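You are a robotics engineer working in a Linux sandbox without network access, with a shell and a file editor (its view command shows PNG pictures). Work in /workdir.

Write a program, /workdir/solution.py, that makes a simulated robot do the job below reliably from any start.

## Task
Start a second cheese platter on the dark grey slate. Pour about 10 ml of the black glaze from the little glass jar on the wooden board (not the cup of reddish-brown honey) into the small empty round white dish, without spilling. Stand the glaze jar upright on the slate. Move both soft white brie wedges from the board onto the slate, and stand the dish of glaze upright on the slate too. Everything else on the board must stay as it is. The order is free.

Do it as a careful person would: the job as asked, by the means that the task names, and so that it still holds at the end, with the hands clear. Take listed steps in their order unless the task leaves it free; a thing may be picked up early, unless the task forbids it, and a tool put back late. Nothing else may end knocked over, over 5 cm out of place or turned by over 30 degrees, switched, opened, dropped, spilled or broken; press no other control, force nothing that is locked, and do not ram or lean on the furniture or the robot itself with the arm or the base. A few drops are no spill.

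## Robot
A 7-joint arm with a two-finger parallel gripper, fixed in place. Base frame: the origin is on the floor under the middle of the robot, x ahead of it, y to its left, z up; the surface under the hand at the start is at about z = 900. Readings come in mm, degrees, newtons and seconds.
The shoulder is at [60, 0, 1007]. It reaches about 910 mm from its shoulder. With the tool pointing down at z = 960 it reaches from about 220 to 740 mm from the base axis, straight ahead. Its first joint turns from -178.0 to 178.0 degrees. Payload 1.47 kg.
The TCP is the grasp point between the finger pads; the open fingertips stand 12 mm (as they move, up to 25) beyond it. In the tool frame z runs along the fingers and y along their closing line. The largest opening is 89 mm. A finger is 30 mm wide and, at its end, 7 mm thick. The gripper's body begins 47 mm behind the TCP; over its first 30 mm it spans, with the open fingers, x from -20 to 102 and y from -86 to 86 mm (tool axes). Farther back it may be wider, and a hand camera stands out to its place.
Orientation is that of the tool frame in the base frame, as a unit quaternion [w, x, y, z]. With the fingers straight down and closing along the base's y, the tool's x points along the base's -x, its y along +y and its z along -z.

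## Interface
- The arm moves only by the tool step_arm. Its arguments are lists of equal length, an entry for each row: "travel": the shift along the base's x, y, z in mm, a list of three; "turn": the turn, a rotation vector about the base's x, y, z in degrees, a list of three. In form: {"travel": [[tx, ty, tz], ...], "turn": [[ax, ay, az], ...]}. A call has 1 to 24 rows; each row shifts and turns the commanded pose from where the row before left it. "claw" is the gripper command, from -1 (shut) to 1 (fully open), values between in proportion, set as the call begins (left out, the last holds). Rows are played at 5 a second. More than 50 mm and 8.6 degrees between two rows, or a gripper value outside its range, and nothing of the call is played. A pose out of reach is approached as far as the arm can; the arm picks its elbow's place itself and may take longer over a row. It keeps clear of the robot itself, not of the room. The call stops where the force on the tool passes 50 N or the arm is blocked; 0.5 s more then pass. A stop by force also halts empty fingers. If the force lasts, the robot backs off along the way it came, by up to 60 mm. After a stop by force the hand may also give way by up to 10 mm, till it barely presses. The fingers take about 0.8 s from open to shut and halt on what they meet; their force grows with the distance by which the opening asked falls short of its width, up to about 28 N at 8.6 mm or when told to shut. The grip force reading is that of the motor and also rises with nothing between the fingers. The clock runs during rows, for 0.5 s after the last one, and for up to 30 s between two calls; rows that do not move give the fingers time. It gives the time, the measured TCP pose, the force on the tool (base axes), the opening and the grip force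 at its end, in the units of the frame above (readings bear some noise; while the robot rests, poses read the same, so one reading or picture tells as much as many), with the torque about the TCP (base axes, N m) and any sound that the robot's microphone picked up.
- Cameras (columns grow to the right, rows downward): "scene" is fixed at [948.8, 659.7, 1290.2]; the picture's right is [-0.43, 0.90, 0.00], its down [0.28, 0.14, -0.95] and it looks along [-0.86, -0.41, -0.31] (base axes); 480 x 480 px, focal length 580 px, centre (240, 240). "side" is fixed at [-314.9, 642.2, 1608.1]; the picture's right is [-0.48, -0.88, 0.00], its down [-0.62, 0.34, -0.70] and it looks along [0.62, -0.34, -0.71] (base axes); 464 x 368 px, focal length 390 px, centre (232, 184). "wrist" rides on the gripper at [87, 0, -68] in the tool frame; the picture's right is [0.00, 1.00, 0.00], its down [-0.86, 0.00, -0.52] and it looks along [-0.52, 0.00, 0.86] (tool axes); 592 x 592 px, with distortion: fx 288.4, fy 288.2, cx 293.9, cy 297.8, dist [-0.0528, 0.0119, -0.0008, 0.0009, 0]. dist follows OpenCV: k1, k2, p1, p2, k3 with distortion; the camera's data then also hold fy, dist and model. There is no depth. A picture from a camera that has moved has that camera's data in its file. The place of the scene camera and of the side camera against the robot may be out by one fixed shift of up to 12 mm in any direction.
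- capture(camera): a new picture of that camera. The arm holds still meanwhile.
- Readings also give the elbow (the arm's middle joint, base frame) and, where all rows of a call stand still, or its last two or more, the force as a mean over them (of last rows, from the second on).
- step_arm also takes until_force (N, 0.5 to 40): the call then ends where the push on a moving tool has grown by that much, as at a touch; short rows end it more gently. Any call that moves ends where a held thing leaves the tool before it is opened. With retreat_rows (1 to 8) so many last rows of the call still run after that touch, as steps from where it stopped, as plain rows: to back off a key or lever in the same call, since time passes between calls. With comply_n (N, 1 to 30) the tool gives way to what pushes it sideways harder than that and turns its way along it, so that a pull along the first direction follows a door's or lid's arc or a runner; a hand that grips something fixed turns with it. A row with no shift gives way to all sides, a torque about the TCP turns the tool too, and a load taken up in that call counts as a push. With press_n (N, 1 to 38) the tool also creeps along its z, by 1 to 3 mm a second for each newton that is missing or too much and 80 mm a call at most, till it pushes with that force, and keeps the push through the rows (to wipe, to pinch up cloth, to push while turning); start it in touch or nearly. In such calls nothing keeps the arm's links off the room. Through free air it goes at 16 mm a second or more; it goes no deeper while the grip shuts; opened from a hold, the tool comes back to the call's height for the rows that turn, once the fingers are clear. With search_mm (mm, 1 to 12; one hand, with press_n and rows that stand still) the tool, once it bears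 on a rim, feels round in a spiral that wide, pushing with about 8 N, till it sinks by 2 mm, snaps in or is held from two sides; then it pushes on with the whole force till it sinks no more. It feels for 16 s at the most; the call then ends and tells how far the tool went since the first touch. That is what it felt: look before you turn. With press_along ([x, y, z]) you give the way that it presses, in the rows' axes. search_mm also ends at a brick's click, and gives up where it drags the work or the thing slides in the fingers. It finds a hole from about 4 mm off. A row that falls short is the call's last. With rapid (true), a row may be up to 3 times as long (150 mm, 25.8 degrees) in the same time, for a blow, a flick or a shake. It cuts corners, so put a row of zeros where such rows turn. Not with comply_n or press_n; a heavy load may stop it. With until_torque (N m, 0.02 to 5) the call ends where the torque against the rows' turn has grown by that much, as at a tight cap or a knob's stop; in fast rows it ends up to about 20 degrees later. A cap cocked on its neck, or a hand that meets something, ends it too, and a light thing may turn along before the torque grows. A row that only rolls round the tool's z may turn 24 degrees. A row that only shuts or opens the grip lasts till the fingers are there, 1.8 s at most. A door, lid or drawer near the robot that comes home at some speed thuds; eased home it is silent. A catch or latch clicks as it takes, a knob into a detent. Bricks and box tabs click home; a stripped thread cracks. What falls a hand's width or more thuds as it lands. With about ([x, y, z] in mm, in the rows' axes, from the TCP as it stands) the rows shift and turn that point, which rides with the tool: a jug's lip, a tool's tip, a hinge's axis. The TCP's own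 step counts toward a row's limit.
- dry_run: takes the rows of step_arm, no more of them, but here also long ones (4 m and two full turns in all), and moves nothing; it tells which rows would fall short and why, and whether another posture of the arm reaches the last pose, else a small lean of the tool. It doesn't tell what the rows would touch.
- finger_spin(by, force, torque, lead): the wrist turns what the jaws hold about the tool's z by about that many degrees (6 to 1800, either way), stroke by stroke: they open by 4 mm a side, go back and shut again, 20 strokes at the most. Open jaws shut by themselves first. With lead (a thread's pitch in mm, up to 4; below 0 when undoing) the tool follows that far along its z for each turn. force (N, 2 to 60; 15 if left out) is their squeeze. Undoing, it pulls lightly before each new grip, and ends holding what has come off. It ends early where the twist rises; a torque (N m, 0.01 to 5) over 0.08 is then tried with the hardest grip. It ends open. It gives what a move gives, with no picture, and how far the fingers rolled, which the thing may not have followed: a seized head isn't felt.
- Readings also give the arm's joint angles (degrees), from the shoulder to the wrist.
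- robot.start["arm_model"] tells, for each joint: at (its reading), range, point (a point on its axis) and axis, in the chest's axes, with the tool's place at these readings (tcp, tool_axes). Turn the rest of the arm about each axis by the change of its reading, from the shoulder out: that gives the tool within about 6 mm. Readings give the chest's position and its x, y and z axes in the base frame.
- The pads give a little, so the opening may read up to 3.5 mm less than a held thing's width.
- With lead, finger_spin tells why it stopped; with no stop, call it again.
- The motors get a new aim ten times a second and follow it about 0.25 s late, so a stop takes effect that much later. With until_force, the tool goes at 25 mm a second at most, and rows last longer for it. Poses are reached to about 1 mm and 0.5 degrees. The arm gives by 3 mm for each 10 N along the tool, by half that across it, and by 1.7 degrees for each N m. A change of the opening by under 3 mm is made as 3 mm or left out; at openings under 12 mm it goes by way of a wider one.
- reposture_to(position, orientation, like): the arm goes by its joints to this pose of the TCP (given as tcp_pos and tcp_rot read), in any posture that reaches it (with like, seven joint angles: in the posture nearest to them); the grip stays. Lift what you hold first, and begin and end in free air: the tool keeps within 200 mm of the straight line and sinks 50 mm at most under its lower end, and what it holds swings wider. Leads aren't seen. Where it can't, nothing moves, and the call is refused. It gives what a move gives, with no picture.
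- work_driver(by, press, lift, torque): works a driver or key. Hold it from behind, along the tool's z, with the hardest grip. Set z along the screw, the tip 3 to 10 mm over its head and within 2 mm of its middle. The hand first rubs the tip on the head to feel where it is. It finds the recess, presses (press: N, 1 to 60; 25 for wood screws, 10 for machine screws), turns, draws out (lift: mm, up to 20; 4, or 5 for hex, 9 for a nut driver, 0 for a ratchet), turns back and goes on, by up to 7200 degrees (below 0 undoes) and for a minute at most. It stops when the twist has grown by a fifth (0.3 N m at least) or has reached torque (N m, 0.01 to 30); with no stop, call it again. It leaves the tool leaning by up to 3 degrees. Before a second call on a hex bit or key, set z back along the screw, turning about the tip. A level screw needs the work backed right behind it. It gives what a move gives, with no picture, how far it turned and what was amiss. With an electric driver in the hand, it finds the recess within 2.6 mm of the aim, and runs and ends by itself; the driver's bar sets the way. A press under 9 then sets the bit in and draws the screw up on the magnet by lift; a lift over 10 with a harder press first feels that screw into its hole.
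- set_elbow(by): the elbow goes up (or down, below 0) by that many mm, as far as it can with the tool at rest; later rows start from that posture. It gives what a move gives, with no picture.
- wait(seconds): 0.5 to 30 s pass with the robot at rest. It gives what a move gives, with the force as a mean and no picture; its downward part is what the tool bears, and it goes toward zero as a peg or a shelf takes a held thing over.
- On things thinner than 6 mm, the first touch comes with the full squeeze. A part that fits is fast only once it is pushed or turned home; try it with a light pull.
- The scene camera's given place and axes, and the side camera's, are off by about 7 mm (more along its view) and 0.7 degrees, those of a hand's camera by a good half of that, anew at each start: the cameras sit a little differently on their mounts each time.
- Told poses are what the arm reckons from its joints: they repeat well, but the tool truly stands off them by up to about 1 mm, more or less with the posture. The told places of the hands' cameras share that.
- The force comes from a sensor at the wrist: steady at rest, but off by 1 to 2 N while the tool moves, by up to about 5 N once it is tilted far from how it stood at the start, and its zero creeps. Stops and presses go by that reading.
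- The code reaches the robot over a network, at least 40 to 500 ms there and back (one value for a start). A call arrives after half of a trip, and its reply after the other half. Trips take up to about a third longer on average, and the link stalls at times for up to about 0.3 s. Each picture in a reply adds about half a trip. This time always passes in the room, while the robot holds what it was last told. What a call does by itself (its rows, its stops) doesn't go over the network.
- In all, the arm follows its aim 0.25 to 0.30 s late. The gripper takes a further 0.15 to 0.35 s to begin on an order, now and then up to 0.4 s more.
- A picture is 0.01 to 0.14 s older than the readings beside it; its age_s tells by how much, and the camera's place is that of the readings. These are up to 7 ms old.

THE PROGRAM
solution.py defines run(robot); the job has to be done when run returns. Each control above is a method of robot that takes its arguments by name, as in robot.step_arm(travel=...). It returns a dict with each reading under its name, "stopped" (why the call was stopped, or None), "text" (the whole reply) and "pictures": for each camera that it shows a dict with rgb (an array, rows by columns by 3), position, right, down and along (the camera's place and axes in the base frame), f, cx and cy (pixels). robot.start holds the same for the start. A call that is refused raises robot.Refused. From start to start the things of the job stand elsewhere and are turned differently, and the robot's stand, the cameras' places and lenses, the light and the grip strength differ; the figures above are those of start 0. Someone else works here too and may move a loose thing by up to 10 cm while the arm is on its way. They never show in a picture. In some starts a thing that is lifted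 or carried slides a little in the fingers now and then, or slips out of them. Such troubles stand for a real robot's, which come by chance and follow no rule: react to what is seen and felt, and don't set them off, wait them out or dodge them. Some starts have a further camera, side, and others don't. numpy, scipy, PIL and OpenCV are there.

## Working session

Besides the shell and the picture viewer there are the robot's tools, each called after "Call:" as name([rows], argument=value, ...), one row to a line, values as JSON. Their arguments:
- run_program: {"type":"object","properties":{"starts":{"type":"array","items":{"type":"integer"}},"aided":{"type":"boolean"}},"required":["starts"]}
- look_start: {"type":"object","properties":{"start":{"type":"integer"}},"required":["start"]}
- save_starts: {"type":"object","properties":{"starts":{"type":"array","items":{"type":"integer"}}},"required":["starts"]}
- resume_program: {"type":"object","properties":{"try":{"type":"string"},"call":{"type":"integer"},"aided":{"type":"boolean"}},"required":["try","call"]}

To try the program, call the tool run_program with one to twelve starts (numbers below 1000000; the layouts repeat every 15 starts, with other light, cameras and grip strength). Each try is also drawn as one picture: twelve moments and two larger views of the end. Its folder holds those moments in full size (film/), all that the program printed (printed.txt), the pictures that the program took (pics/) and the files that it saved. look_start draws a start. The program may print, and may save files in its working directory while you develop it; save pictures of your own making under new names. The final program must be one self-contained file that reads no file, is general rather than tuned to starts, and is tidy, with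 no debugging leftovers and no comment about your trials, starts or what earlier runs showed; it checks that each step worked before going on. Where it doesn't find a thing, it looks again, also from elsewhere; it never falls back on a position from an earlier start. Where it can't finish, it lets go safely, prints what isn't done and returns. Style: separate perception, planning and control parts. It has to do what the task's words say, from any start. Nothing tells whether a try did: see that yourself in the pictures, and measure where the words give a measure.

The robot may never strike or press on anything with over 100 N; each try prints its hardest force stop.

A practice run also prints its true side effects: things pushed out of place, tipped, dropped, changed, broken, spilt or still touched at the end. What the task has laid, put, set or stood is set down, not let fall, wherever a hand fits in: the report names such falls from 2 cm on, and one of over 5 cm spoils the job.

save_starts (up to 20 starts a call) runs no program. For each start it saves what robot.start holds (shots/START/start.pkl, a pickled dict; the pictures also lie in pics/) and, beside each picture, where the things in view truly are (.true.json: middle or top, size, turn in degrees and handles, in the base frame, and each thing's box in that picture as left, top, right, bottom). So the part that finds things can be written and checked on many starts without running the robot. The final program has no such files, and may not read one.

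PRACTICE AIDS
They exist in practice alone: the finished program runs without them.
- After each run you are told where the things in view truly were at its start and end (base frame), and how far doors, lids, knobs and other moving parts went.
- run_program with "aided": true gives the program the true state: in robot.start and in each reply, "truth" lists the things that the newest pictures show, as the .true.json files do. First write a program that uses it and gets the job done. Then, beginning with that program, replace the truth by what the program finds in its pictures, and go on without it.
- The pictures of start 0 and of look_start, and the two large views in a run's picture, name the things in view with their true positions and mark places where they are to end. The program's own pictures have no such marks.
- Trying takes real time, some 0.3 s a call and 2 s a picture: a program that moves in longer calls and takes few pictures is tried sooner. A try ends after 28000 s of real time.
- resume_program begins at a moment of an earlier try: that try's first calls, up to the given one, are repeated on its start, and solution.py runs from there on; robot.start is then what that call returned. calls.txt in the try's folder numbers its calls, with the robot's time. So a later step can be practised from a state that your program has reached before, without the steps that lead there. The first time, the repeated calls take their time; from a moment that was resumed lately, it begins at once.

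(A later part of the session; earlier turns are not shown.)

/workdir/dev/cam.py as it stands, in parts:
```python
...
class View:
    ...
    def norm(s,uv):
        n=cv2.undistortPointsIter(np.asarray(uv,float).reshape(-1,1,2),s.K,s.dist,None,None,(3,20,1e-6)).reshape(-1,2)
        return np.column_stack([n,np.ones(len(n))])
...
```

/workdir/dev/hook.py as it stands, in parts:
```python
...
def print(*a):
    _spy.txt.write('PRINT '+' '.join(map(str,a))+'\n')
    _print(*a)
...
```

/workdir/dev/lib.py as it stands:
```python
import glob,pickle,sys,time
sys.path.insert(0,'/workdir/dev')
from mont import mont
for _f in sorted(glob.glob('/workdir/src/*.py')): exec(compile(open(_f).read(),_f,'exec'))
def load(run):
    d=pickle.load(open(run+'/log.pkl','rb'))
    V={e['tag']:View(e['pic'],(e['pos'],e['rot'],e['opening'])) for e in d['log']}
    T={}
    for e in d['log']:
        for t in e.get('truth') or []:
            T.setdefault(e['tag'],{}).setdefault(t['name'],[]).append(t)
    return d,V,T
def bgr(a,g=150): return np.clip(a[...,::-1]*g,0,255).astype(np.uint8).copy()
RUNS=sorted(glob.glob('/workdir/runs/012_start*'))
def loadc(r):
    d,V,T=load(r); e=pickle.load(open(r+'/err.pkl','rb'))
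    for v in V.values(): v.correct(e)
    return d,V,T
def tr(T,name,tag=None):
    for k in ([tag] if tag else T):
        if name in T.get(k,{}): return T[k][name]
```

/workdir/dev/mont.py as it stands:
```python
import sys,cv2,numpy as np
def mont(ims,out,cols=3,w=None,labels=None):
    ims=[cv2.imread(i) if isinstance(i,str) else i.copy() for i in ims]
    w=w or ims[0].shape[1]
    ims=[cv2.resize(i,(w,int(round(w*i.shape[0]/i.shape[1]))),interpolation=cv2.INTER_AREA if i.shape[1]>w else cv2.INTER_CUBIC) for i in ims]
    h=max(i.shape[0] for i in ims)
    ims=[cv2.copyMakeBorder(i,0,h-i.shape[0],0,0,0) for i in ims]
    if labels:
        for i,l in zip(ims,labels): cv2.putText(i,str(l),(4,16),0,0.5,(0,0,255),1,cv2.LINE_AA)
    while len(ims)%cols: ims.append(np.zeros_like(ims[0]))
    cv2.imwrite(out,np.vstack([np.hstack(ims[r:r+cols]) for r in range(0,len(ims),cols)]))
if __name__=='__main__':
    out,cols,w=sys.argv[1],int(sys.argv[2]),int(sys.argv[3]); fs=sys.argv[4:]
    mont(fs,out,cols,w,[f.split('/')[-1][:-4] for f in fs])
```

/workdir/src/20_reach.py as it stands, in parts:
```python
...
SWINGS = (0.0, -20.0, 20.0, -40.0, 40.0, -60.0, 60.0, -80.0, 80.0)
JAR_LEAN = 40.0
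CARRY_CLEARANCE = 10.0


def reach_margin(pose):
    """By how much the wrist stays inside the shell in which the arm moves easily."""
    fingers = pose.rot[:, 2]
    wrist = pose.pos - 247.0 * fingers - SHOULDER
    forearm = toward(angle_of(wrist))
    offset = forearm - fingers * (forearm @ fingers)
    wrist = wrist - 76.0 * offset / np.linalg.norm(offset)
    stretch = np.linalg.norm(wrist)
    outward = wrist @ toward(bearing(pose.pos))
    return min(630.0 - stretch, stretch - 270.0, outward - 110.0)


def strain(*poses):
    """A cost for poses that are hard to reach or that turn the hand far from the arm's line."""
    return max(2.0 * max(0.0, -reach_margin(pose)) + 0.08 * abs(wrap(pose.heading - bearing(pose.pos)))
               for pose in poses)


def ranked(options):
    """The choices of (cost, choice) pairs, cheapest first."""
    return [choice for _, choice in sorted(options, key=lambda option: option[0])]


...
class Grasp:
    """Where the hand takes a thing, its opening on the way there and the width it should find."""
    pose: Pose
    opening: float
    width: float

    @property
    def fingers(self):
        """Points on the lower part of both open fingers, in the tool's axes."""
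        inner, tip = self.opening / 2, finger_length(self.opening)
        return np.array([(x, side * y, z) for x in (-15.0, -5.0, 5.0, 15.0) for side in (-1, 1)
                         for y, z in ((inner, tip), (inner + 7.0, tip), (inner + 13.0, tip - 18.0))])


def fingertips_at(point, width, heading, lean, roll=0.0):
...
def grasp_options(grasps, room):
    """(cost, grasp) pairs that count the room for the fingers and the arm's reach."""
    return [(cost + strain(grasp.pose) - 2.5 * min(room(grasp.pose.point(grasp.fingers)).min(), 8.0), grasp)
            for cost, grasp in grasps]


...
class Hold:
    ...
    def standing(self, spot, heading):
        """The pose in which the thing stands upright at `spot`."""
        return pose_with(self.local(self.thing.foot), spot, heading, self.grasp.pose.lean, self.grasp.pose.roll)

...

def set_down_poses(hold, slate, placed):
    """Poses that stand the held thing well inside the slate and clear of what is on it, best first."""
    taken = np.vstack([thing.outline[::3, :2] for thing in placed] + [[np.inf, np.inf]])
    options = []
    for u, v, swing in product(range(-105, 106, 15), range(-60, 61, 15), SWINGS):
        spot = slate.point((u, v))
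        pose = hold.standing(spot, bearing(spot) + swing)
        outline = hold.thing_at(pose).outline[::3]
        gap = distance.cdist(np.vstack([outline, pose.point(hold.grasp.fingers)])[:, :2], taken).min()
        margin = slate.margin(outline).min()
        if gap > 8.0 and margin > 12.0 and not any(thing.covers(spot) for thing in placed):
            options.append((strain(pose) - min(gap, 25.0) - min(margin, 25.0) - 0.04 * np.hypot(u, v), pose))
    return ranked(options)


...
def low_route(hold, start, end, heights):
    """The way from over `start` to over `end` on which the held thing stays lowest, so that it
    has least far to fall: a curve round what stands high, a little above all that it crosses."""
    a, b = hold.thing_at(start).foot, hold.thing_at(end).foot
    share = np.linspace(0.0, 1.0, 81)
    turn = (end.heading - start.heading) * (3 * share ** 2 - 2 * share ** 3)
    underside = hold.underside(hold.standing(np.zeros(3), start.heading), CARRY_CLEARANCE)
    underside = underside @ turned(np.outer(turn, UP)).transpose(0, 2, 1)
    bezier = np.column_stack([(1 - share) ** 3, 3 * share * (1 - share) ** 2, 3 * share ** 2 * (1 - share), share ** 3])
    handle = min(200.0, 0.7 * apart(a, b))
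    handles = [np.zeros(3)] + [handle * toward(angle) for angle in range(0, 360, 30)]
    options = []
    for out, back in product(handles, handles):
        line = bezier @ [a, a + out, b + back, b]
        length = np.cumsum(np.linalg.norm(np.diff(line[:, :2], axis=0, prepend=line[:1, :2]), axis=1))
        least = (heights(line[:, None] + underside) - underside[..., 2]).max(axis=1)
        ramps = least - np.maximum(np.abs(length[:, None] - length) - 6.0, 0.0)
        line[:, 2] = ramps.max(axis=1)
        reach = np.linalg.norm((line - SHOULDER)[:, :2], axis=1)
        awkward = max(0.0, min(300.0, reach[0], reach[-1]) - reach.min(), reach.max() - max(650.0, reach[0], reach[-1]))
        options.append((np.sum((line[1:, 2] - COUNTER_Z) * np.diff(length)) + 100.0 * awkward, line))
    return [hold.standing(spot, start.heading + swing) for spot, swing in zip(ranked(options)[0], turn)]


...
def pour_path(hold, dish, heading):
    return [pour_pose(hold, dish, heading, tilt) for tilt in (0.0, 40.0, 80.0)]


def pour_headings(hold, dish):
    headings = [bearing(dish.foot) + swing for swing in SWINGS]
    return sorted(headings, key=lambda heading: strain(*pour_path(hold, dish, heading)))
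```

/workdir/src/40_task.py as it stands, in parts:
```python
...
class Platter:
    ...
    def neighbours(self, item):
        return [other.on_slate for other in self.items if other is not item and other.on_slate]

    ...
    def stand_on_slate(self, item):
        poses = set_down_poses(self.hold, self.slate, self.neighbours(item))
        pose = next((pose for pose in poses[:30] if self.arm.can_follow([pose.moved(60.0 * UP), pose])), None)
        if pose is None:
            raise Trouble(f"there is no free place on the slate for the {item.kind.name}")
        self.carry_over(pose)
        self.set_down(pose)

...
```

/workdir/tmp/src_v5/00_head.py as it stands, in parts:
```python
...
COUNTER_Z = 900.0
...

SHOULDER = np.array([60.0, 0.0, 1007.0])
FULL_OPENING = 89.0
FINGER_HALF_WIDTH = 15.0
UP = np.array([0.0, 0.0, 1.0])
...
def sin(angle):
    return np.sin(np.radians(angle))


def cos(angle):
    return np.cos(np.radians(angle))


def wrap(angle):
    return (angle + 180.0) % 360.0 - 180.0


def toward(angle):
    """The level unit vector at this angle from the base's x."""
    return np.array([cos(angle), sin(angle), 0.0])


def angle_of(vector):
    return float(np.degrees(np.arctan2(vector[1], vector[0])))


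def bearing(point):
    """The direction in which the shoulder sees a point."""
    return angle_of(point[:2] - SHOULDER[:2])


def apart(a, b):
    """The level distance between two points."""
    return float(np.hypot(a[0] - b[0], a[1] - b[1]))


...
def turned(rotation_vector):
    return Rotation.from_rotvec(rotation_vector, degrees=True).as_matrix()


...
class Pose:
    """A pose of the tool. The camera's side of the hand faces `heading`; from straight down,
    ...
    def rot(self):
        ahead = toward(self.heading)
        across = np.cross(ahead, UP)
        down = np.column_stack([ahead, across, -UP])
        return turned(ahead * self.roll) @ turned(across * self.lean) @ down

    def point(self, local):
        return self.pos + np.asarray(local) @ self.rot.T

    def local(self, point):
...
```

Call:
resume_program(try="029_start105", call=73)

```text
start 105: the program ran to its end; ended at 174 s after 12 calls; force stops 0; side effects: balsamic jar is still touched; picture: runs/032_start105/film.png
truly, at the start (base frame, mm): small glaze jar middle [371.0, 579.0, 935.0], turned -45.0 degrees; dip dish middle [37.0, 535.0, 915.0], turned -28.0 degrees; slate top [316.0, 207.0, 909.0], turned 144.0 degrees; brie wedge middle [451.0, 514.0, 926.0]; brie wedge middle [439.0, 560.0, 926.0]
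truly, at the end (base frame, mm): small glaze jar middle [337.0, 333.0, 968.0], turned -162.0 degrees; dip dish middle [392.0, 188.0, 924.0], turned -92.0 degrees; slate top [316.0, 207.0, 909.0], turned 144.0 degrees; brie wedge middle [451.0, 514.0, 926.0]; brie wedge middle [439.0, 560.0, 926.0]; slate middle [316.0, 207.0, 904.0], turned 144.0 degrees; cheese crumb middle [475.0, 418.0, 918.0], turned -45.0 degrees; cranberry cheese block middle [512.0, 437.0, 933.0], turned -47.0 degrees; cranberry cheese block middle [535.0, 419.0, 922.0], turned -45.0 degrees; almond middle [515.0, 504.0, 951.0], turned -92.0 degrees; almond middle [536.0, 487.0, 951.0], turned 159.0 degrees; almond middle [523.0, 502.0, 950.0], turned -107.0 degrees; cashew middle [528.0, 504.0, 959.0], turned 46.0 degrees; peanut middle [516.0, 518.0, 952.0], turned -96.0 degrees; peanut middle [532.0, 506.0, 944.0], turned 122.0 degrees; almond middle [522.0, 521.0, 959.0], turned 50.0 degrees
truly, parts that move: left peninsula cupboard door turns from 0 (shut) to 108 (open) degrees: 0 at the start, 0 to 0 on the way, 0 at the end
[328.2, 413.0, 939.5] [-0.178, 0.801, 0.491, 0.293] [-100.6, 9.6, 160.3, 150.8, 20.4, -1.8, -24.8] [76.9, -4.0, 1304.0]
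[  0.6 -21.5   1.1] [  0.47846152  -0.63971098 -15.66498878]
[328.3, 412.9, 979.4] [-107.5, 15.3, 164.1, 148.9, 4.3, 6.0, -11.4]
161.3 [ 0.4 -0.8  0.1] [-119.   16.  175.  150.   -4.    6.    2.] None
162.6 [-0.2  0.1 -0.2] [-121.   17.  175.  151.  -23.    7.   24.] None
163.9 [ 0.   0.3 -0.5] [-124.   18.  176.  150.  -35.   10.   40.] None
165.4 [ 0.2 -0.1  0.1] [-123.   20.  176.  150.  -45.   14.   54.] None
166.6 [-0.2 -0.  -0.1] [-122.   20.  176.  149.  -49.   19.   64.] None
168.7 [-0.4 -0.6 -1.2] [-120.   21.  176.  149.  -52.   24.   71.] None
170.0 [-0.5  0.2 -1.1] [-118.   22.  176.  148.  -53.   30.   78.] None
171.2 [-0.5 -0.2 -0.9] [-116.   22.  176.  147.  -54.   36.   84.] None
172.6 [-0.8 -0.2 -0.9] [-112.   21.  174.  146.  -54.   42.   89.] None
173.9 [-0.4 -0.1 -1.2] [-108.   21.  173.  145.  -54.   47.   95.] None
```

```bash
cd /workdir && cat > dev/t37.py <<'E'
exec(open('/workdir/dev/lib.py').read())
import re
def bend(pos,rot,it):
    fingers=rot[:,2]; w0=pos-247*fingers-SHOULDER; fore=toward(angle_of(w0))
    for _ in range(it):
        off=fore-fingers*(fore@fingers); w=w0-76*off/np.linalg.norm(off)
        s=np.linalg.norm(w); c=np.arccos(np.clip((s*s+351**2-298**2)/(2*s*351),-1,1))
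        sl=np.degrees(np.arcsin(w[2]/s)-c)-12.8
        fore=cos(sl)*toward(angle_of(w))+sin(sl)*UP
    return np.degrees(np.arccos(fore@fingers))
rows=[]
for r in sorted(glob.glob('runs/026_start*'))+['runs/030_start105']:
    d=pickle.load(open(r+'/log.pkl','rb')); J={}; last=None
    for l in open(r+'/trace.txt'):
        q=re.search(r' j=(\[.*?\])',l)
        if q: last=eval(q[1])
        q=re.match(r'(\d+) capture',l)
        if q: J[q[1]]=last
    for e in d['log']:
        if 'check_seat' in e['tag']:
            j=J[e['tag'].split(':')[0]]; z=e['rot'][:,2]
            rows.append((wrap(angle_of(z)-bearing(e['pos'])),apart(e['pos'],SHOULDER),bend(e['pos'],e['rot'],1),bend(e['pos'],e['rot'],3),j[5],j[4],j[2],j[1]))
rows=np.array(rows); rows=rows[np.argsort(rows[:,2])]
np.set_printoptions(linewidth=200,suppress=True); print('swing radius b1 b3 j6 j5 j3 j2'); print(np.round(rows[::3]).astype(int))
print('swing table'); 
for rad in (280,330,380,430,480,530,580): print(rad,[round(bend(p.pos,p.rot,1)) for p in [Pose(np.array([60.+rad,0,945]),s,40) for s in (0,10,20,30,40,60)]],[round(reach_margin(p)) for p in [Pose(np.array([60.+rad,0,945]),s,40) for s in (0,20,40,60)]])
E
python dev/t37.py
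cat > solution.py <<'E'
def run(robot):
    r=robot.wait(seconds=0.5); print(r['tcp_pos'],r['joint angles'],r['elbow'])
    for by in (150,150):
        r=robot.set_elbow(by=by); print(r['t'],r['tcp_pos'],r['joint angles'],r['elbow'],r['stopped'],r['text'][-200:])
E
```

```text
swing radius b1 b3 j6 j5 j3 j2
[[  2 450   2   6   0  37  13 -17]
 [  7 491   6   9  -2  21 158  10]
 [ 10 511   8  10   6  45   3  -7]
 [ 10 478   9  11  17  67  42 -19]
 [-10 624  10   9   9 -33  -4  12]
 [ 14 516  12  11  14  60  40  -8]
 [  4 382  13  14  13  -5 172  42]
 [ 22 640  20  19  12  10  48  21]
 [-21 448  21  20  23 -53 169  23]
 [-23 452  23  21  16  31  57 -36]
 [ 29 419  27  24  14  26 147  30]
 [-35 547  30  29  29 -58  -6   2]
 [-39 527  34  33  33 -58  -9  -1]
 [-41 501  39  38  39 -54  -8  -8]
 [-45 483  40  39  40 -58  -8  -7]
 [ 48 578  42  42  29  16  73  26]
 [-48 430  44  43  36  43  76 -61]
 [ 54 488  46  46  37  40 104  13]
 [ 58 496  49  49  45  47  90   6]
 [-56 429  50  50  57 -59 149  16]
 [ 59 517  52  52  43  36  82  14]
 [ 58 635  53  54  42   5  61  38]
 [ 61 566  54  54  50  42  31  13]
 [ 60 641  55  56  45  12  54  36]
 [ 61 652  57  57  46  10  53  39]
 [-63 395  57  57  49  38  74 -69]
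 [ 61 688  59  60  50   0  55  48]
 [ 63 376  63  62  47  11 129  40]
 [-63 357  65  64  55  32  66 -72]]
swing table
280 [37, 37, 41, 49, 57, 69] [-169, -147, -107, -58]
330 [15, 18, 26, 36, 46, 61] [-132, -115, -76, -25]
380 [5, 10, 20, 30, 40, 56] [-89, -74, -37, 13]
430 [0, 8, 18, 27, 36, 53] [-43, -30, 5, 55]
480 [1, 8, 17, 26, 35, 52] [4, 17, 50, 98]
530 [1, 8, 16, 25, 34, 52] [53, 64, 96, 143]
580 [1, 8, 16, 25, 34, 52] [101, 112, 143, 170]
```

Call:
resume_program(try="029_start105", call=57)

```text
start 105: the program ran to its end; ended at 130 s after 3 calls; force stops 0; side effects: none; picture: runs/033_start105/film.png
truly, at the start (base frame, mm): small glaze jar middle [371.0, 579.0, 935.0], turned -45.0 degrees; dip dish middle [37.0, 535.0, 915.0], turned -28.0 degrees; slate top [316.0, 207.0, 909.0], turned 144.0 degrees; brie wedge middle [451.0, 514.0, 926.0]; brie wedge middle [439.0, 560.0, 926.0]
truly, at the end (base frame, mm): small glaze jar middle [371.0, 579.0, 935.0], turned -45.0 degrees; dip dish middle [392.0, 188.0, 924.0], turned -92.0 degrees; slate top [316.0, 207.0, 909.0], turned 144.0 degrees; brie wedge middle [451.0, 514.0, 926.0]; brie wedge middle [439.0, 560.0, 926.0]; emmental wedge middle [320.0, 630.0, 924.0], turned -45.0 degrees; emmental wedge middle [344.0, 657.0, 935.0], turned -44.0 degrees; pecan middle [454.0, 615.0, 920.0], turned -143.0 degrees; pecan middle [465.0, 599.0, 920.0], turned -116.0 degrees; cheddar wedge middle [416.0, 666.0, 924.0], turned -45.0 degrees; pecan middle [449.0, 634.0, 920.0], turned -167.0 degrees; pecan middle [457.0, 639.0, 925.0], turned -163.0 degrees; pecan middle [470.0, 616.0, 924.0], turned 93.0 degrees; pecan middle [472.0, 640.0, 931.0], turned 101.0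 degrees; pecan middle [460.0, 650.0, 920.0], turned 13.0 degrees; pecan middle [482.0, 616.0, 920.0], turned -72.0 degrees
truly, parts that move: left peninsula cupboard door turns from 0 (shut) to 108 (open) degrees: 0 at the start, 0 to 0 on the way, 0 at the end
[373.2, 573.3, 1036.3] [10.1, 34.0, 54.8, 85.8, 10.7, 55.4, -71.3] [239.1, 76.1, 1233.1]
128.4 [374.0, 572.8, 1036.1] [24.9, 27.2, 33.0, 84.7, 26.6, 58.9, -80.4] [204.9, 99.0, 1248.1] None 6.6, 58.9, -80.4]
elbow: [204.9, 99.0, 1248.1]
out of reach, approached as far as the arm can: row 1
chest position: [-0.2, 0.2, 1007.1]
chest axes: [[1.0, 0.0, 0.0], [0.0, 1.0, 0.0], [0.0, 0.0, 1.0]]
129.5 [373.8, 572.8, 1035.9] [24.9, 27.2, 33.1, 84.8, 26.6, 58.9, -80.4] [204.9, 99.0, 1248.1] None 6.6, 58.9, -80.4]
elbow: [204.9, 99.0, 1248.1]
out of reach, approached as far as the arm can: row 1
chest position: [-0.2, 0.2, 1007.1]
chest axes: [[1.0, 0.0, 0.0], [0.0, 1.0, 0.0], [0.0, 0.0, 1.0]]
```

```bash
cd /workdir && cp -r src tmp/src_v6 && python - <<'E'
def sub(p,pairs):
    s=open(p).read()
    for a,b in pairs:
        assert s.count(a)==1,(p,a,s.count(a))
        s=s.replace(a,b)
    open(p,'w').write(s)
sub('src/00_head.py',[
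('''SHOULDER = np.array([60.0, 0.0, 1007.0])
''','''SHOULDER = np.array([60.0, 0.0, 1007.0])
UPPER_ARM, FOREARM, FOREARM_KINK = 298.0, 351.0, 12.8
'''),
('''    def point(self, local):
        return self.pos + np.asarray(local) @ self.rot.T
''','''    @property
    def swing(self):
        """How far the heading is turned from the arm's line."""
        return wrap(self.heading - bearing(self.pos))

    def point(self, local):
        return self.pos + np.asarray(local) @ self.rot.T
'''),
])
sub('src/20_reach.py',[
('''def reach_margin(pose):
    """By how much the wrist stays inside the shell in which the arm moves easily."""
    fingers = pose.rot[:, 2]
    wrist = pose.pos - 247.0 * fingers - SHOULDER
    forearm = toward(angle_of(wrist))
    offset = forearm - fingers * (forearm @ fingers)
    wrist = wrist - 76.0 * offset / np.linalg.norm(offset)
    stretch = np.linalg.norm(wrist)
''','''def wrist_of(pose):
    """Where the wrist is, from the shoulder."""
    fingers = pose.rot[:, 2]
    wrist = pose.pos - 247.0 * fingers - SHOULDER
    forearm = toward(angle_of(wrist))
    offset = forearm - fingers * (forearm @ fingers)
    return wrist - 76.0 * offset / np.linalg.norm(offset)


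def wrist_bend(pose):
    """The angle between the hand and the forearm, with the elbow up."""
    wrist = wrist_of(pose)
    stretch = np.linalg.norm(wrist)
    corner = np.arccos(min(1.0, (stretch ** 2 + FOREARM ** 2 - UPPER_ARM ** 2) / (2 * stretch * FOREARM)))
    slope = np.degrees(np.arcsin(wrist[2] / stretch) - corner) - FOREARM_KINK
    forearm = cos(slope) * toward(angle_of(wrist)) + sin(slope) * UP
    return np.degrees(np.arccos(min(1.0, forearm @ pose.rot[:, 2])))


def reach_margin(pose):
    """By how much the wrist stays inside the shell in which the arm moves easily."""
    wrist = wrist_of(pose)
    stretch = np.linalg.norm(wrist)
'''),
('''    return max(2.0 * max(0.0, -reach_margin(pose)) + 0.08 * abs(wrap(pose.heading - bearing(pose.pos)))
               for pose in poses)
''','''    return max(2.0 * max(0.0, -reach_margin(pose)) + 0.08 * abs(pose.swing) for pose in poses)


def unsteadiness(start, end):
    """A cost for a carry to `end` on which the hand comes into line with the forearm, where a small
    turn of the hand takes a wide swing of the joints and the tool strays from its path."""
    if start.swing * end.swing < 0:
        end = replace(end, heading=bearing(end.pos))
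    return 3.0 * max(0.0, LEAST_BEND - wrist_bend(end))
'''),
('''CARRY_CLEARANCE = 10.0
''','''CARRY_CLEARANCE = 10.0
LEAST_BEND = 23.0
'''),
('''    """(cost, grasp) pairs that count the room for the fingers and the arm's reach."""
    return [(cost + strain(grasp.pose) - 2.5 * min(room(grasp.pose.point(grasp.fingers)).min(), 8.0), grasp)
            for cost, grasp in grasps]
''','''    """(cost, grasp) pairs that count the room for the fingers and the arm's ease."""
    return [(cost + strain(grasp.pose) + 0.3 * unsteadiness(grasp.pose, grasp.pose)
             - 2.5 * min(room(grasp.pose.point(grasp.fingers)).min(), 8.0), grasp) for cost, grasp in grasps]
'''),
('''def set_down_poses(hold, slate, placed):''','''def set_down_poses(hold, start, slate, placed):'''),
('''            options.append((strain(pose) - min(gap, 25.0) - min(margin, 25.0) - 0.04 * np.hypot(u, v), pose))
''','''            room = min(gap, 25.0) + min(margin, 25.0) + 0.04 * np.hypot(u, v)
            options.append((strain(pose) + unsteadiness(start, pose) - room, pose))
'''),
('''    turn = (end.heading - start.heading) * (3 * share ** 2 - 2 * share ** 3)
    underside = hold.underside(hold.standing(np.zeros(3), start.heading), CARRY_CLEARANCE)
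    underside = underside @ turned(np.outer(turn, UP)).transpose(0, 2, 1)
''','''    first, last = start.heading - bearing(a), end.heading - bearing(b)
    swings = first + (last - first) * (3 * share ** 2 - 2 * share ** 3)
    unturned = hold.underside(hold.standing(np.zeros(3), 0.0), CARRY_CLEARANCE)
'''),
('''        line = bezier @ [a, a + out, b + back, b]
''','''        line = bezier @ [a, a + out, b + back, b]
        headings = swings + [bearing(spot) for spot in line]
        underside = unturned @ turned(np.outer(headings, UP)).transpose(0, 2, 1)
'''),
('''        options.append((np.sum((line[1:, 2] - COUNTER_Z) * np.diff(length)) + 100.0 * awkward, line))
    return [hold.standing(spot, start.heading + swing) for spot, swing in zip(ranked(options)[0], turn)]
''','''        options.append((np.sum((line[1:, 2] - COUNTER_Z) * np.diff(length)) + 100.0 * awkward, zip(line, headings)))
    return [hold.standing(spot, heading) for spot, heading in ranked(options)[0]]
'''),
('''def pour_headings(hold, dish):
    headings = [bearing(dish.foot) + swing for swing in SWINGS]
    return sorted(headings, key=lambda heading: strain(*pour_path(hold, dish, heading)))
''','''def pour_headings(hold, start, dish):
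    paths = [pour_path(hold, dish, bearing(dish.foot) + swing) for swing in SWINGS]
    return ranked((strain(*path) + unsteadiness(start, path[0]), path[0].heading) for path in paths)
'''),
])
sub('src/40_task.py',[
('set_down_poses(self.hold, self.slate, self.neighbours(item))','set_down_poses(self.hold, self.arm.pose, self.slate, self.neighbours(item))'),
('pour_headings(hold, dish)','pour_headings(hold, arm.pose, dish)'),
])
E
awk 'length>120 {print FILENAME":"FNR": "$0}' src/*.py; ./build.sh dump
# development only: short carry legs, to log the joints densely
cat >> solution.py <<'E'
_legs=legs_of
def legs_of(route,length): return _legs(route,22.0)
E
cat > dev/joints.py <<'E'
import re,sys,numpy as np
for r in sys.argv[1:]:
    prev=None; segs=[]; cur=[]
    for l in open(r+'/trace.txt'):
        q=re.search(r'^(\d+) (\w+) t=.* pos=(\[.*?\]) w=(\S+) .* j=(\[.*?\])',l)
        if not q: continue
        j=np.array(eval(q[5])); p=np.array(eval(q[3]))
        if q[2]=='step_arm' and 'uf=5.0' in l and prev is not None:
            cur.append((np.abs(j-prev[0]).max(),j[5],abs(j[2]),abs(j[0]),float(q[4]),np.linalg.norm(p-prev[1])))
        elif cur:
            if len(cur)>1: segs.append(np.array(cur))
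            cur=[]
        prev=j,p
    print(r[5:],' | '.join(f"{'D' if s[0,4]<10 else 'J' if s[0,4]>38 else 'W'} dj{s[:,0].max():.0f} j6>{s[:,1].min():.0f} j3<{s[:,2].max():.0f} j1<{s[:,3].max():.0f}" for s in segs))
E
```

```text
(no output)
```

Call:
run_program(starts=[105,78,87,88,89,83], aided=true)

```text
start 105: the program ran to its end; ended at 638 s after 326 calls; force stops 0; side effects: dip dish tipped; spilled 10 ml or g; dip dish is still touched; something was spilt; picture: runs/034_start105/film.png
truly, at the start (base frame, mm): small glaze jar middle [371.0, 579.0, 935.0], turned -45.0 degrees; dip dish middle [37.0, 535.0, 915.0], turned -28.0 degrees; slate top [316.0, 207.0, 909.0], turned 144.0 degrees; brie wedge middle [451.0, 514.0, 926.0]; brie wedge middle [439.0, 560.0, 926.0]
truly, at the end (base frame, mm): small glaze jar middle [270.0, 296.0, 928.0], turned -32.0 degrees; dip dish middle [181.0, 459.0, 1018.0], turned -130.0 degrees; slate top [316.0, 207.0, 909.0], turned 144.0 degrees; brie wedge middle [276.0, 180.0, 919.0]; brie wedge middle [339.0, 266.0, 919.0]; emmental wedge middle [320.0, 630.0, 924.0], turned -45.0 degrees; emmental wedge middle [344.0, 657.0, 935.0], turned -44.0 degrees; slate middle [316.0, 207.0, 904.0], turned 144.0 degrees; cheddar wedge middle [416.0, 666.0, 924.0], turned -45.0 degrees; pecan middle [454.0, 615.0, 920.0], turned -143.0 degrees; pecan middle [465.0, 599.0, 920.0], turned -116.0 degrees; pecan middle [449.0, 634.0, 920.0], turned -167.0 degrees; pecan middle [457.0, 639.0, 925.0], turned -163.0 degrees; pecan middle [470.0, 616.0, 924.0], turned 93.0 degrees; cheese board middle [480.0, 588.0, 908.0], turned -45.0 degrees; cranberry cheese block middle [512.0, 437.0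, 933.0], turned -47.0 degrees
truly, parts that move: hob power key slides from 0 (shut) to 2 (open) mm: -0 at the start, -0 to -0 on the way, -0 at the end
The platter is started.
slides 22 [0. 0. 0. 0. 0. 0.]
t 587.3 44:14.5 48:18.1 50:23.4 52:24.3 54:24.5 56:27.8 58:27.1 59:27.6 59:27.5

start 78: the program ran to its end; ended at 524 s after 316 calls; force stops 0; side effects: dip dish tipped; spilled 9 ml or g; dip dish is still touched; something was spilt; picture: runs/034_start78/film.png
truly, at the start (base frame, mm): small glaze jar middle [622.0, 97.0, 935.0], turned -90.0 degrees; dip dish middle [458.0, 305.0, 915.0], turned -179.0 degrees; slate top [351.0, 8.0, 909.0], turned -75.0 degrees; brie wedge middle [632.0, -6.0, 926.0]; brie wedge middle [657.0, 36.0, 926.0]; slate middle [351.0, 8.0, 904.0], turned -75.0 degrees; cranberry cheese block middle [621.0, -103.0, 933.0], turned -92.0 degrees; cranberry cheese block middle [624.0, -132.0, 922.0], turned -90.0 degrees; hob power key middle [465.0, -481.0, 906.0], slid to -0.0 (shut 0.0, open 2.0); almond middle [673.0, -85.0, 951.0], turned 114.0 degrees; peanut middle [685.0, -96.0, 952.0], turned -78.0 degrees; cashew middle [680.0, -67.0, 959.0], turned 1.0 degrees; almond middle [671.0, -58.0, 951.0], turned -137.0 degrees; peanut middle [686.0, -85.0, 956.0], turned 11.0 degrees; almond middle [687.0, -76.0, 957.0], turned -3.0 degrees; hob minus key middle [465.0, -521.0, 906.0], slid to -0.0 (shut 0.0, open 2.0)
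truly, at the end (base frame, mm): small glaze jar middle [371.0, 107.0, 928.0], turned -60.0 degrees; dip dish middle [405.0, 328.0, 1017.0], turned -124.0 degrees; slate top [351.0, 8.0, 909.0], turned -75.0 degrees; brie wedge middle [386.0, 49.0, 919.0]; brie wedge middle [320.0, -107.0, 919.0]; emmental wedge middle [622.0, 168.0, 924.0], turned -90.0 degrees; emmental wedge middle [659.0, 171.0, 935.0], turned -89.0 degrees; cured ham slice middle [522.0, 553.0, 904.0], its own corners [[546.0, 505.0, 904.0], [542.0, 597.0, 904.0], [500.0, 600.0, 904.0], [498.0, 500.0, 904.0]], 100% lying open; slate middle [351.0, 8.0, 904.0], turned -75.0 degrees; cured ham slice middle [550.0, 559.0, 905.0], its own corners [[576.0, 511.0, 904.0], [567.0, 613.0, 904.0], [526.0, 605.0, 906.0], [528.0, 512.0, 905.0]], 100% lying open; cured ham slice middle [578.0, 553.0, 905.0], its own corners [[601.0, 501.0, 904.0], [603.0, 605.0, 904.0], [558.0, 598.0, 906.0], [557.0, 509.0, 906.0]], 100% lying open; ham tray middle [592.0, 555.0, 908.0], turned 1.0 degrees; cured ham slice middle [606.0, 551.0, 905.0], its own corners [[630.0, 502.0, 904.0], [629.0, 601.0, 904.0], [582.0, 595.0, 906.0], [586.0, 504.0, 906.0]], 100% lying open; cheddar wedge middle [715.0, 127.0, 924.0], turned -90.0 degrees; green olive middle [759.0, 203.0, 948.0], turned 170.0 degrees; cured ham slice middle [634.0, 558.0, 905.0], its own corners [[655.0, 510.0, 904.0], [654.0, 609.0, 904.0], [607.0, 610.0, 906.0], [615.0, 510.0, 906.0]], 100% lying open
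truly, parts that move: hob power key slides from 0 (shut) to 2 (open) mm: -0 at the start, -0 to -0 on the way, -0 at the end; hob minus key slides from 0 (shut) to 2 (open) mm: -0 at the start, -0 to -0 on the way, -0 at the end
Trying again: the dish is no longer where it was.
The platter is started.
slides 15 [0. 0. 0. 0. 0. 0.]
t 479.8 44:14.3 48:18.7 50:23.1 52:24.5 54:25.5 56:27.5 58:27.1

start 87: the program ran to its end; ended at 555 s after 324 calls; force stops 0; side effects: dip dish tipped; spilled 9 ml or g; dip dish is still touched; something was spilt; picture: runs/034_start87/film.png
truly, at the start (base frame, mm): small glaze jar middle [441.0, 579.0, 935.0], turned -45.0 degrees; dip dish middle [128.0, 605.0, 915.0], turned -104.0 degrees; slate top [317.0, 317.0, 909.0], turned -23.0 degrees; brie wedge middle [521.0, 514.0, 926.0]; brie wedge middle [509.0, 560.0, 926.0]; slate middle [317.0, 317.0, 904.0], turned -23.0 degrees
truly, at the end (base frame, mm): small glaze jar middle [251.0, 394.0, 928.0], turned -57.0 degrees; dip dish middle [58.0, 475.0, 1017.0], turned -93.0 degrees; slate top [317.0, 317.0, 909.0], turned -23.0 degrees; brie wedge middle [257.0, 326.0, 919.0]; brie wedge middle [314.0, 269.0, 919.0]; slate middle [317.0, 317.0, 904.0], turned -23.0 degrees; emmental wedge middle [391.0, 630.0, 924.0], turned -45.0 degrees; emmental wedge middle [415.0, 657.0, 935.0], turned -44.0 degrees; cured ham slice middle [48.0, 831.0, 904.0], its own corners [[100.0, 814.0, 904.0], [31.0, 876.0, 904.0], [-1.0, 848.0, 904.0], [69.0, 777.0, 904.0]], 100% lying open; cured ham slice middle [64.0, 855.0, 905.0], its own corners [[116.0, 839.0, 904.0], [37.0, 905.0, 904.0], [14.0, 870.0, 906.0], [82.0, 806.0, 905.0]], 100% lying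 open; cured ham slice middle [88.0, 871.0, 905.0], its own corners [[141.0, 850.0, 904.0], [69.0, 925.0, 904.0], [42.0, 889.0, 906.0], [104.0, 824.0, 906.0]], 100% lying open; ham tray middle [97.0, 882.0, 908.0], turned 46.0 degrees; cured ham slice middle [110.0, 889.0, 905.0], its own corners [[161.0, 871.0, 904.0], [90.0, 940.0, 904.0], [61.0, 903.0, 906.0], [128.0, 841.0, 906.0]], 100% lying open; cheddar wedge middle [486.0, 666.0, 924.0], turned -45.0 degrees
truly, parts that move: hob power key slides from 0 (shut) to 2 (open) mm: -0 at the start, -0 to -0 on the way, -0 at the end
The platter is started.
slides 15 [0. 0. 0. 0. 0. 0.]
t 510.4 46:16.5 48:18.9 50:22.3 52:24.3 54:24.3 56:27.9 58:28.0

start 88: the program ran to its end; ended at 638 s after 378 calls; force stops 0; side effects: dip dish tipped; spilled 9 ml or g; dip dish is still touched; something was spilt; picture: runs/034_start88/film.png
truly, at the start (base frame, mm): small glaze jar middle [671.0, 47.0, 935.0], turned -90.0 degrees; dip dish middle [534.0, 53.0, 915.0], turned 116.0 degrees; slate top [370.0, -254.0, 909.0], turned -65.0 degrees; brie wedge middle [682.0, -56.0, 926.0]; brie wedge middle [706.0, -14.0, 926.0]; emmental wedge middle [672.0, 119.0, 924.0], turned -90.0 degrees; emmental wedge middle [708.0, 121.0, 935.0], turned -89.0 degrees; slate middle [370.0, -254.0, 904.0], turned -65.0 degrees; cheddar wedge middle [765.0, 77.0, 924.0], turned -90.0 degrees; cranberry cheese block middle [671.0, -153.0, 933.0], turned -92.0 degrees
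truly, at the end (base frame, mm): small glaze jar middle [384.0, -183.0, 928.0], turned 164.0 degrees; dip dish middle [509.0, 154.0, 1015.0], turned -106.0 degrees; slate top [370.0, -254.0, 909.0], turned -65.0 degrees; brie wedge middle [328.0, -273.0, 919.0]; brie wedge middle [298.0, -171.0, 919.0]; emmental wedge middle [672.0, 119.0, 924.0], turned -90.0 degrees; emmental wedge middle [708.0, 121.0, 935.0], turned -89.0 degrees; cheddar wedge middle [765.0, 77.0, 924.0], turned -90.0 degrees; black olive middle [804.0, 137.0, 944.0], turned 146.0 degrees; green olive middle [809.0, 153.0, 948.0], turned 170.0 degrees; green olive middle [808.0, 122.0, 950.0], turned -22.0 degrees; pecan middle [766.0, 30.0, 920.0], turned 148.0 degrees; pecan middle [756.0, 14.0, 920.0], turned 172.0 degrees; pecan middle [775.0, 28.0, 925.0], turned 152.0 degrees; pecan middle [752.0, -6.0, 920.0], turned -161.0 degrees; cheddar wedge middle [794.0, 69.0, 924.0], turned -90.0 degrees
truly, parts that move: hob power key slides from 0 (shut) to 2 (open) mm: -0 at the start, -0 to -0 on the way, -0 at the end; hob minus key slides from 0 (shut) to 2 (open) mm: -0 at the start, -0 to -0 on the way, -0 at the end; hob plus key slides from 0 (shut) to 2 (open) mm: -0 at the start, -0 to -0 on the way, -0 at the end
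Trying again: the dish is no longer where it was.
Trying again: the jar has slid in the fingers.
The platter is started.
slides 24 [ 0.  0.  0.  0.  0. 23.]
t 590.6 46:18.6 48:21.0 50:22.8 52:24.9 54:26.3 56:26.0 57:27.9

start 89: the program ran to its end; ended at 684 s after 322 calls; force stops 0; side effects: dip dish tipped; spilled 9 ml or g; dip dish is still touched; something was spilt; picture: runs/034_start89/film.png
truly, at the start (base frame, mm): small glaze jar middle [406.0, 543.0, 935.0], turned -45.0 degrees; dip dish middle [192.0, 655.0, 915.0], turned -8.0 degrees; slate top [336.0, 193.0, 909.0], turned 132.0 degrees; brie wedge middle [486.0, 479.0, 926.0]; brie wedge middle [474.0, 525.0, 926.0]; emmental wedge middle [356.0, 595.0, 924.0], turned -45.0 degrees; emmental wedge middle [380.0, 622.0, 935.0], turned -44.0 degrees; slate middle [336.0, 193.0, 904.0], turned 132.0 degrees; cheddar wedge middle [451.0, 631.0, 924.0], turned -45.0 degrees
truly, at the end (base frame, mm): small glaze jar middle [309.0, 289.0, 928.0], turned -53.0 degrees; dip dish middle [43.0, 481.0, 1019.0], turned 159.0 degrees; slate top [336.0, 193.0, 909.0], turned 132.0 degrees; brie wedge middle [241.0, 231.0, 919.0]; brie wedge middle [302.0, 164.0, 919.0]; emmental wedge middle [356.0, 595.0, 924.0], turned -45.0 degrees; emmental wedge middle [380.0, 622.0, 935.0], turned -44.0 degrees; cured ham slice middle [13.0, 796.0, 904.0], its own corners [[64.0, 778.0, 904.0], [-4.0, 840.0, 904.0], [-36.0, 813.0, 904.0], [34.0, 741.0, 904.0]], 100% lying open; cured ham slice middle [28.0, 820.0, 905.0], its own corners [[80.0, 804.0, 904.0], [2.0, 870.0, 904.0], [-21.0, 835.0, 906.0], [47.0, 771.0, 905.0]], 100% lying open; slate middle [336.0, 193.0,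 904.0], turned 132.0 degrees; cured ham slice middle [52.0, 835.0, 905.0], its own corners [[106.0, 815.0, 904.0], [34.0, 890.0, 904.0], [7.0, 853.0, 906.0], [68.0, 789.0, 906.0]], 100% lying open; ham tray middle [61.0, 846.0, 908.0], turned 46.0 degrees; cheddar wedge middle [451.0, 631.0, 924.0], turned -45.0 degrees; cured ham slice middle [74.0, 853.0, 905.0], its own corners [[125.0, 836.0, 904.0], [54.0, 905.0, 904.0], [26.0, 867.0, 906.0], [93.0, 805.0, 906.0]], 100% lying open; pecan middle [490.0, 580.0, 920.0], turned -143.0 degrees; cured ham slice middle [88.0, 878.0, 905.0], its own corners [[137.0, 859.0, 904.0], [67.0, 928.0, 904.0], [33.0, 895.0, 906.0], [109.0, 831.0, 906.0]], 100% lying open
truly, parts that move: hob power key slides from 0 (shut) to 2 (open) mm: -0 at the start, -0 to -0 on the way, -0 at the end
The platter is started.
slides 22 [0. 0. 0. 1. 1. 1.]
t 631.8 46:17.1 48:18.4 50:22.3 52:21.9 54:25.4 56:25.5 58:27.8 59:27.6

start 83: the program ran to its end; ended at 628 s after 332 calls; force stops 0; side effects: dip dish tipped; spilled 11 ml or g; dip dish is still touched; something was spilt; picture: runs/034_start83/film.png
truly, at the start (base frame, mm): small glaze jar middle [621.0, 97.0, 935.0], turned -90.0 degrees; dip dish middle [413.0, 371.0, 915.0], turned -1.0 degrees; slate top [371.0, -59.0, 909.0], turned 91.0 degrees; brie wedge middle [632.0, -6.0, 926.0]; brie wedge middle [656.0, 36.0, 926.0]; slate middle [371.0, -59.0, 904.0], turned 91.0 degrees; cranberry cheese block middle [621.0, -103.0, 933.0], turned -92.0 degrees; almond middle [671.0, -58.0, 951.0], turned -137.0 degrees; cashew middle [680.0, -67.0, 959.0], turned 1.0 degrees; almond middle [687.0, -51.0, 959.0], turned 5.0 degrees; almond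 middle [675.0, -65.0, 950.0], turned -152.0 degrees; almond middle [673.0, -85.0, 951.0], turned 114.0 degrees; cranberry cheese block middle [624.0, -132.0, 922.0], turned -90.0 degrees; peanut middle [692.0, -62.0, 962.0], turned -4.0 degrees; almond middle [686.0, -76.0, 957.0], turned -3.0 degrees; almond middle [690.0, -59.0, 954.0], turned -24.0 degrees
truly, at the end (base frame, mm): small glaze jar middle [413.0, 33.0, 928.0], turned -70.0 degrees; dip dish middle [411.0, 320.0, 1019.0], turned 57.0 degrees; slate top [371.0, -59.0, 909.0], turned 91.0 degrees; brie wedge middle [415.0, -29.0, 919.0]; brie wedge middle [339.0, 44.0, 919.0]; emmental wedge middle [622.0, 168.0, 924.0], turned -90.0 degrees; emmental wedge middle [658.0, 171.0, 935.0], turned -89.0 degrees; cured ham slice middle [522.0, 553.0, 904.0], its own corners [[546.0, 505.0, 904.0], [541.0, 597.0, 904.0], [500.0, 600.0, 904.0], [498.0, 500.0, 904.0]], 100% lying open; cured ham slice middle [550.0, 559.0, 905.0], its own corners [[576.0, 511.0, 904.0], [566.0, 613.0, 904.0], [526.0, 605.0, 906.0], [528.0, 512.0, 905.0]], 100% lying open; cured ham slice middle [578.0, 553.0, 905.0], its own corners [[601.0, 501.0, 904.0], [603.0, 605.0, 904.0], [558.0, 598.0, 906.0], [557.0, 509.0, 906.0]], 100% lying open; cheddar wedge middle [715.0, 127.0, 924.0], turned -90.0 degrees; ham tray middle [592.0, 555.0, 908.0], turned 1.0 degrees; cured ham slice middle [606.0, 551.0, 905.0], its own corners [[630.0, 502.0, 904.0], [628.0, 601.0, 904.0], [582.0, 595.0, 906.0], [585.0, 504.0, 906.0]], 100% lying open; green olive middle [759.0, 203.0, 948.0], turned 170.0 degrees; black olive middle [754.0, 187.0, 944.0], turned 146.0 degrees; green olive middle [758.0, 172.0, 950.0], turned -22.0 degrees
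truly, parts that move: hob power key slides from 0 (shut) to 2 (open) mm: -0 at the start, -0 to -0 on the way, -0 at the end
The platter is started.
slides 18 [0. 0. 0. 0. 0. 0.]
t 570.7 46:15.9 48:19.8 50:22.7 52:22.1 54:26.4 56:25.4 58:27.5 59:27.4 60:27.6
```

```bash
cd /workdir && python dev/joints.py runs/034_*
```

```text
034_start105 W dj7 j6>46 j3<18 j1<86 | J dj7 j6>52 j3<26 j1<57 | J dj4 j6>57 j3<24 j1<51 | W dj16 j6>44 j3<5 j1<56 | W dj7 j6>44 j3<8 j1<62
034_start78 W dj5 j6>46 j3<14 j1<49 | J dj13 j6>39 j3<133 j1<162 | J dj6 j6>54 j3<122 j1<147 | W dj6 j6>47 j3<27 j1<25 | W dj9 j6>40 j3<23 j1<13
034_start83 W dj4 j6>46 j3<30 j1<64 | J dj5 j6>50 j3<33 j1<59 | J dj4 j6>68 j3<21 j1<56 | W dj4 j6>49 j3<14 j1<23 | W dj7 j6>45 j3<16 j1<12
034_start87 W dj6 j6>48 j3<10 j1<86 | J dj9 j6>37 j3<13 j1<54 | J dj4 j6>35 j3<13 j1<58 | W dj8 j6>39 j3<11 j1<50 | W dj9 j6>41 j3<6 j1<58
034_start88 W dj6 j6>43 j3<47 j1<64 | J dj4 j6>26 j3<2 j1<3 | J dj12 j6>-2 j3<66 j1<97 | J dj5 j6>29 j3<67 j1<93 | W dj8 j6>38 j3<15 j1<26 | W dj8 j6>38 j3<38 j1<6
034_start89 W dj7 j6>46 j3<18 j1<64 | J dj10 j6>42 j3<131 j1<124 | J dj4 j6>40 j3<125 j1<112 | W dj12 j6>39 j3<15 j1<49 | W dj7 j6>49 j3<11 j1<61
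```

```bash
cd /workdir && grep -n "Trying again: the jar" -B6 -A75 runs/034_start88/trace.txt | grep -v "capture\|PRINT slide\|dry_run\| wait " | sed 's/^[0-9]*[-:]//; s/ w=.* j=/ j=/; s/stop=.*//; s/rows.*pos/pos/; s/step_arm/s/' | cut -c1-90 | sed -n '1,3p;10,40p'; sed -n 50,72p runs/034_start105/trace.txt | grep reposture | sed 's/ w=.* j=/ j=/; s/stop=.*//'
```

```text
97 s t=145.3 pos=[585.1, 21.8, 956.1] j=[-2, -3, 1, 134, 57, 26, -83] 
99 s t=148.4 pos=[570.9, 8.7, 954.8] j=[-3, -6, 0, 137, 57, 27, -84] 
PRINT Trying again: the jar has slid in the fingers.
108 REFUSED reposture_to it found no way there; nothing moved {'position': [313.1210982524
109 reposture_to t=162.0 pos=[384.1, -267.1, 1179.5] j=[-39, -25, 0, 113, 0, 72, 0] 
110 s t=165.1 pos=[312.6, -208.9, 1098.0] j=[-19, -56, -13, 148, -19, 59, 16] 
111 s t=166.8 pos=[312.6, -208.9, 1098.0] j=[-19, -56, -13, 148, -19, 59, 16] 
114 reposture_to t=170.2 pos=[539.0, 14.1, 1066.1] j=[-18, -22, 18, 133, 12, 39, -8] 
115 s t=171.6 pos=[539.5, 12.7, 1009.4] j=[-17, -19, 18, 140, 12, 28, -9] 
118 s t=173.5 pos=[539.2, 12.9, 1016.4] j=[-17, -20, 18, 139, 12, 30, -8] 
119 s t=175.0 pos=[572.6, 13.8, 1020.9] j=[-15, -16, 18, 141, 14, 14, -11] 
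120 s t=176.3 pos=[573.4, 13.6, 975.5] j=[-14, -10, 18, 145, 15, 5, -12] 
122 s t=178.2 pos=[573.3, 13.4, 975.6] j=[-14, -10, 18, 145, 15, 5, -12] 
124 s t=183.9 pos=[573.3, 13.8, 930.3] j=[-12, -4, 17, 148, 16, -4, -13] 
125 s t=186.1 pos=[573.3, 13.7, 930.7] j=[-12, -4, 17, 148, 16, -4, -13] 
128 s t=189.1 pos=[572.7, 13.6, 940.0] j=[-13, -5, 17, 147, 16, -2, -13] 
131 s t=192.4 pos=[565.9, 1.2, 946.1] j=[-14, -8, 17, 148, 16, -1, -12] 
133 s t=195.0 pos=[556.1, -16.2, 940.2] j=[-13, -8, 15, 150, 17, -2, -13] 
135 s t=197.7 pos=[544.6, -36.5, 940.0] j=[-17, -10, 16, 152, 16, -2, -11] 
137 s t=200.2 pos=[534.4, -54.8, 940.2] j=[-23, -12, 20, 154, 14, -2, -7] 
139 s t=202.5 pos=[525.7, -70.2, 940.0] j=[-29, -14, 24, 155, 13, -2, -3] 
141 s t=205.2 pos=[515.7, -91.1, 940.5] j=[-41, -17, 34, 156, 11, -2, 4] 
143 s t=207.7 pos=[506.5, -111.1, 940.3] j=[-52, -20, 43, 157, 10, 0, 12] 
145 s t=210.2 pos=[498.4, -129.6, 940.0] j=[-61, -24, 51, 156, 9, 3, 20] 
147 s t=212.7 pos=[490.5, -148.8, 940.6] j=[-70, -28, 59, 155, 9, 6, 28] 
149 s t=215.2 pos=[482.8, -167.4, 940.0] j=[-76, -32, 64, 154, 10, 10, 34] 
151 s t=217.7 pos=[475.0, -185.8, 949.4] j=[-80, -34, 65, 152, 10, 15, 38] 
153 s t=220.2 pos=[466.5, -202.7, 949.2] j=[-84, -36, 66, 151, 10, 17, 41] 
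155 s t=222.7 pos=[459.0, -219.7, 958.1] j=[-86, -38, 66, 149, 12, 20, 41] 
157 s t=225.2 pos=[451.4, -232.7, 973.7] j=[-87, -39, 64, 147, 12, 24, 41] 
159 s t=227.5 pos=[443.3, -248.0, 978.9] j=[-89, -39, 64, 146, 11, 25, 42] 
64 reposture_to t=126.9 rows=0 uf=None claw=None pos=[284.3, 148.7, 1097.4] j=[50, -63, -22, 146, 1, 72, -44] 
68 reposture_to t=133.6 rows=0 uf=None claw=None pos=[350.6, 543.0, 1066.1] j=[61, 5, 1, 106, 0, 38, 0] 
```

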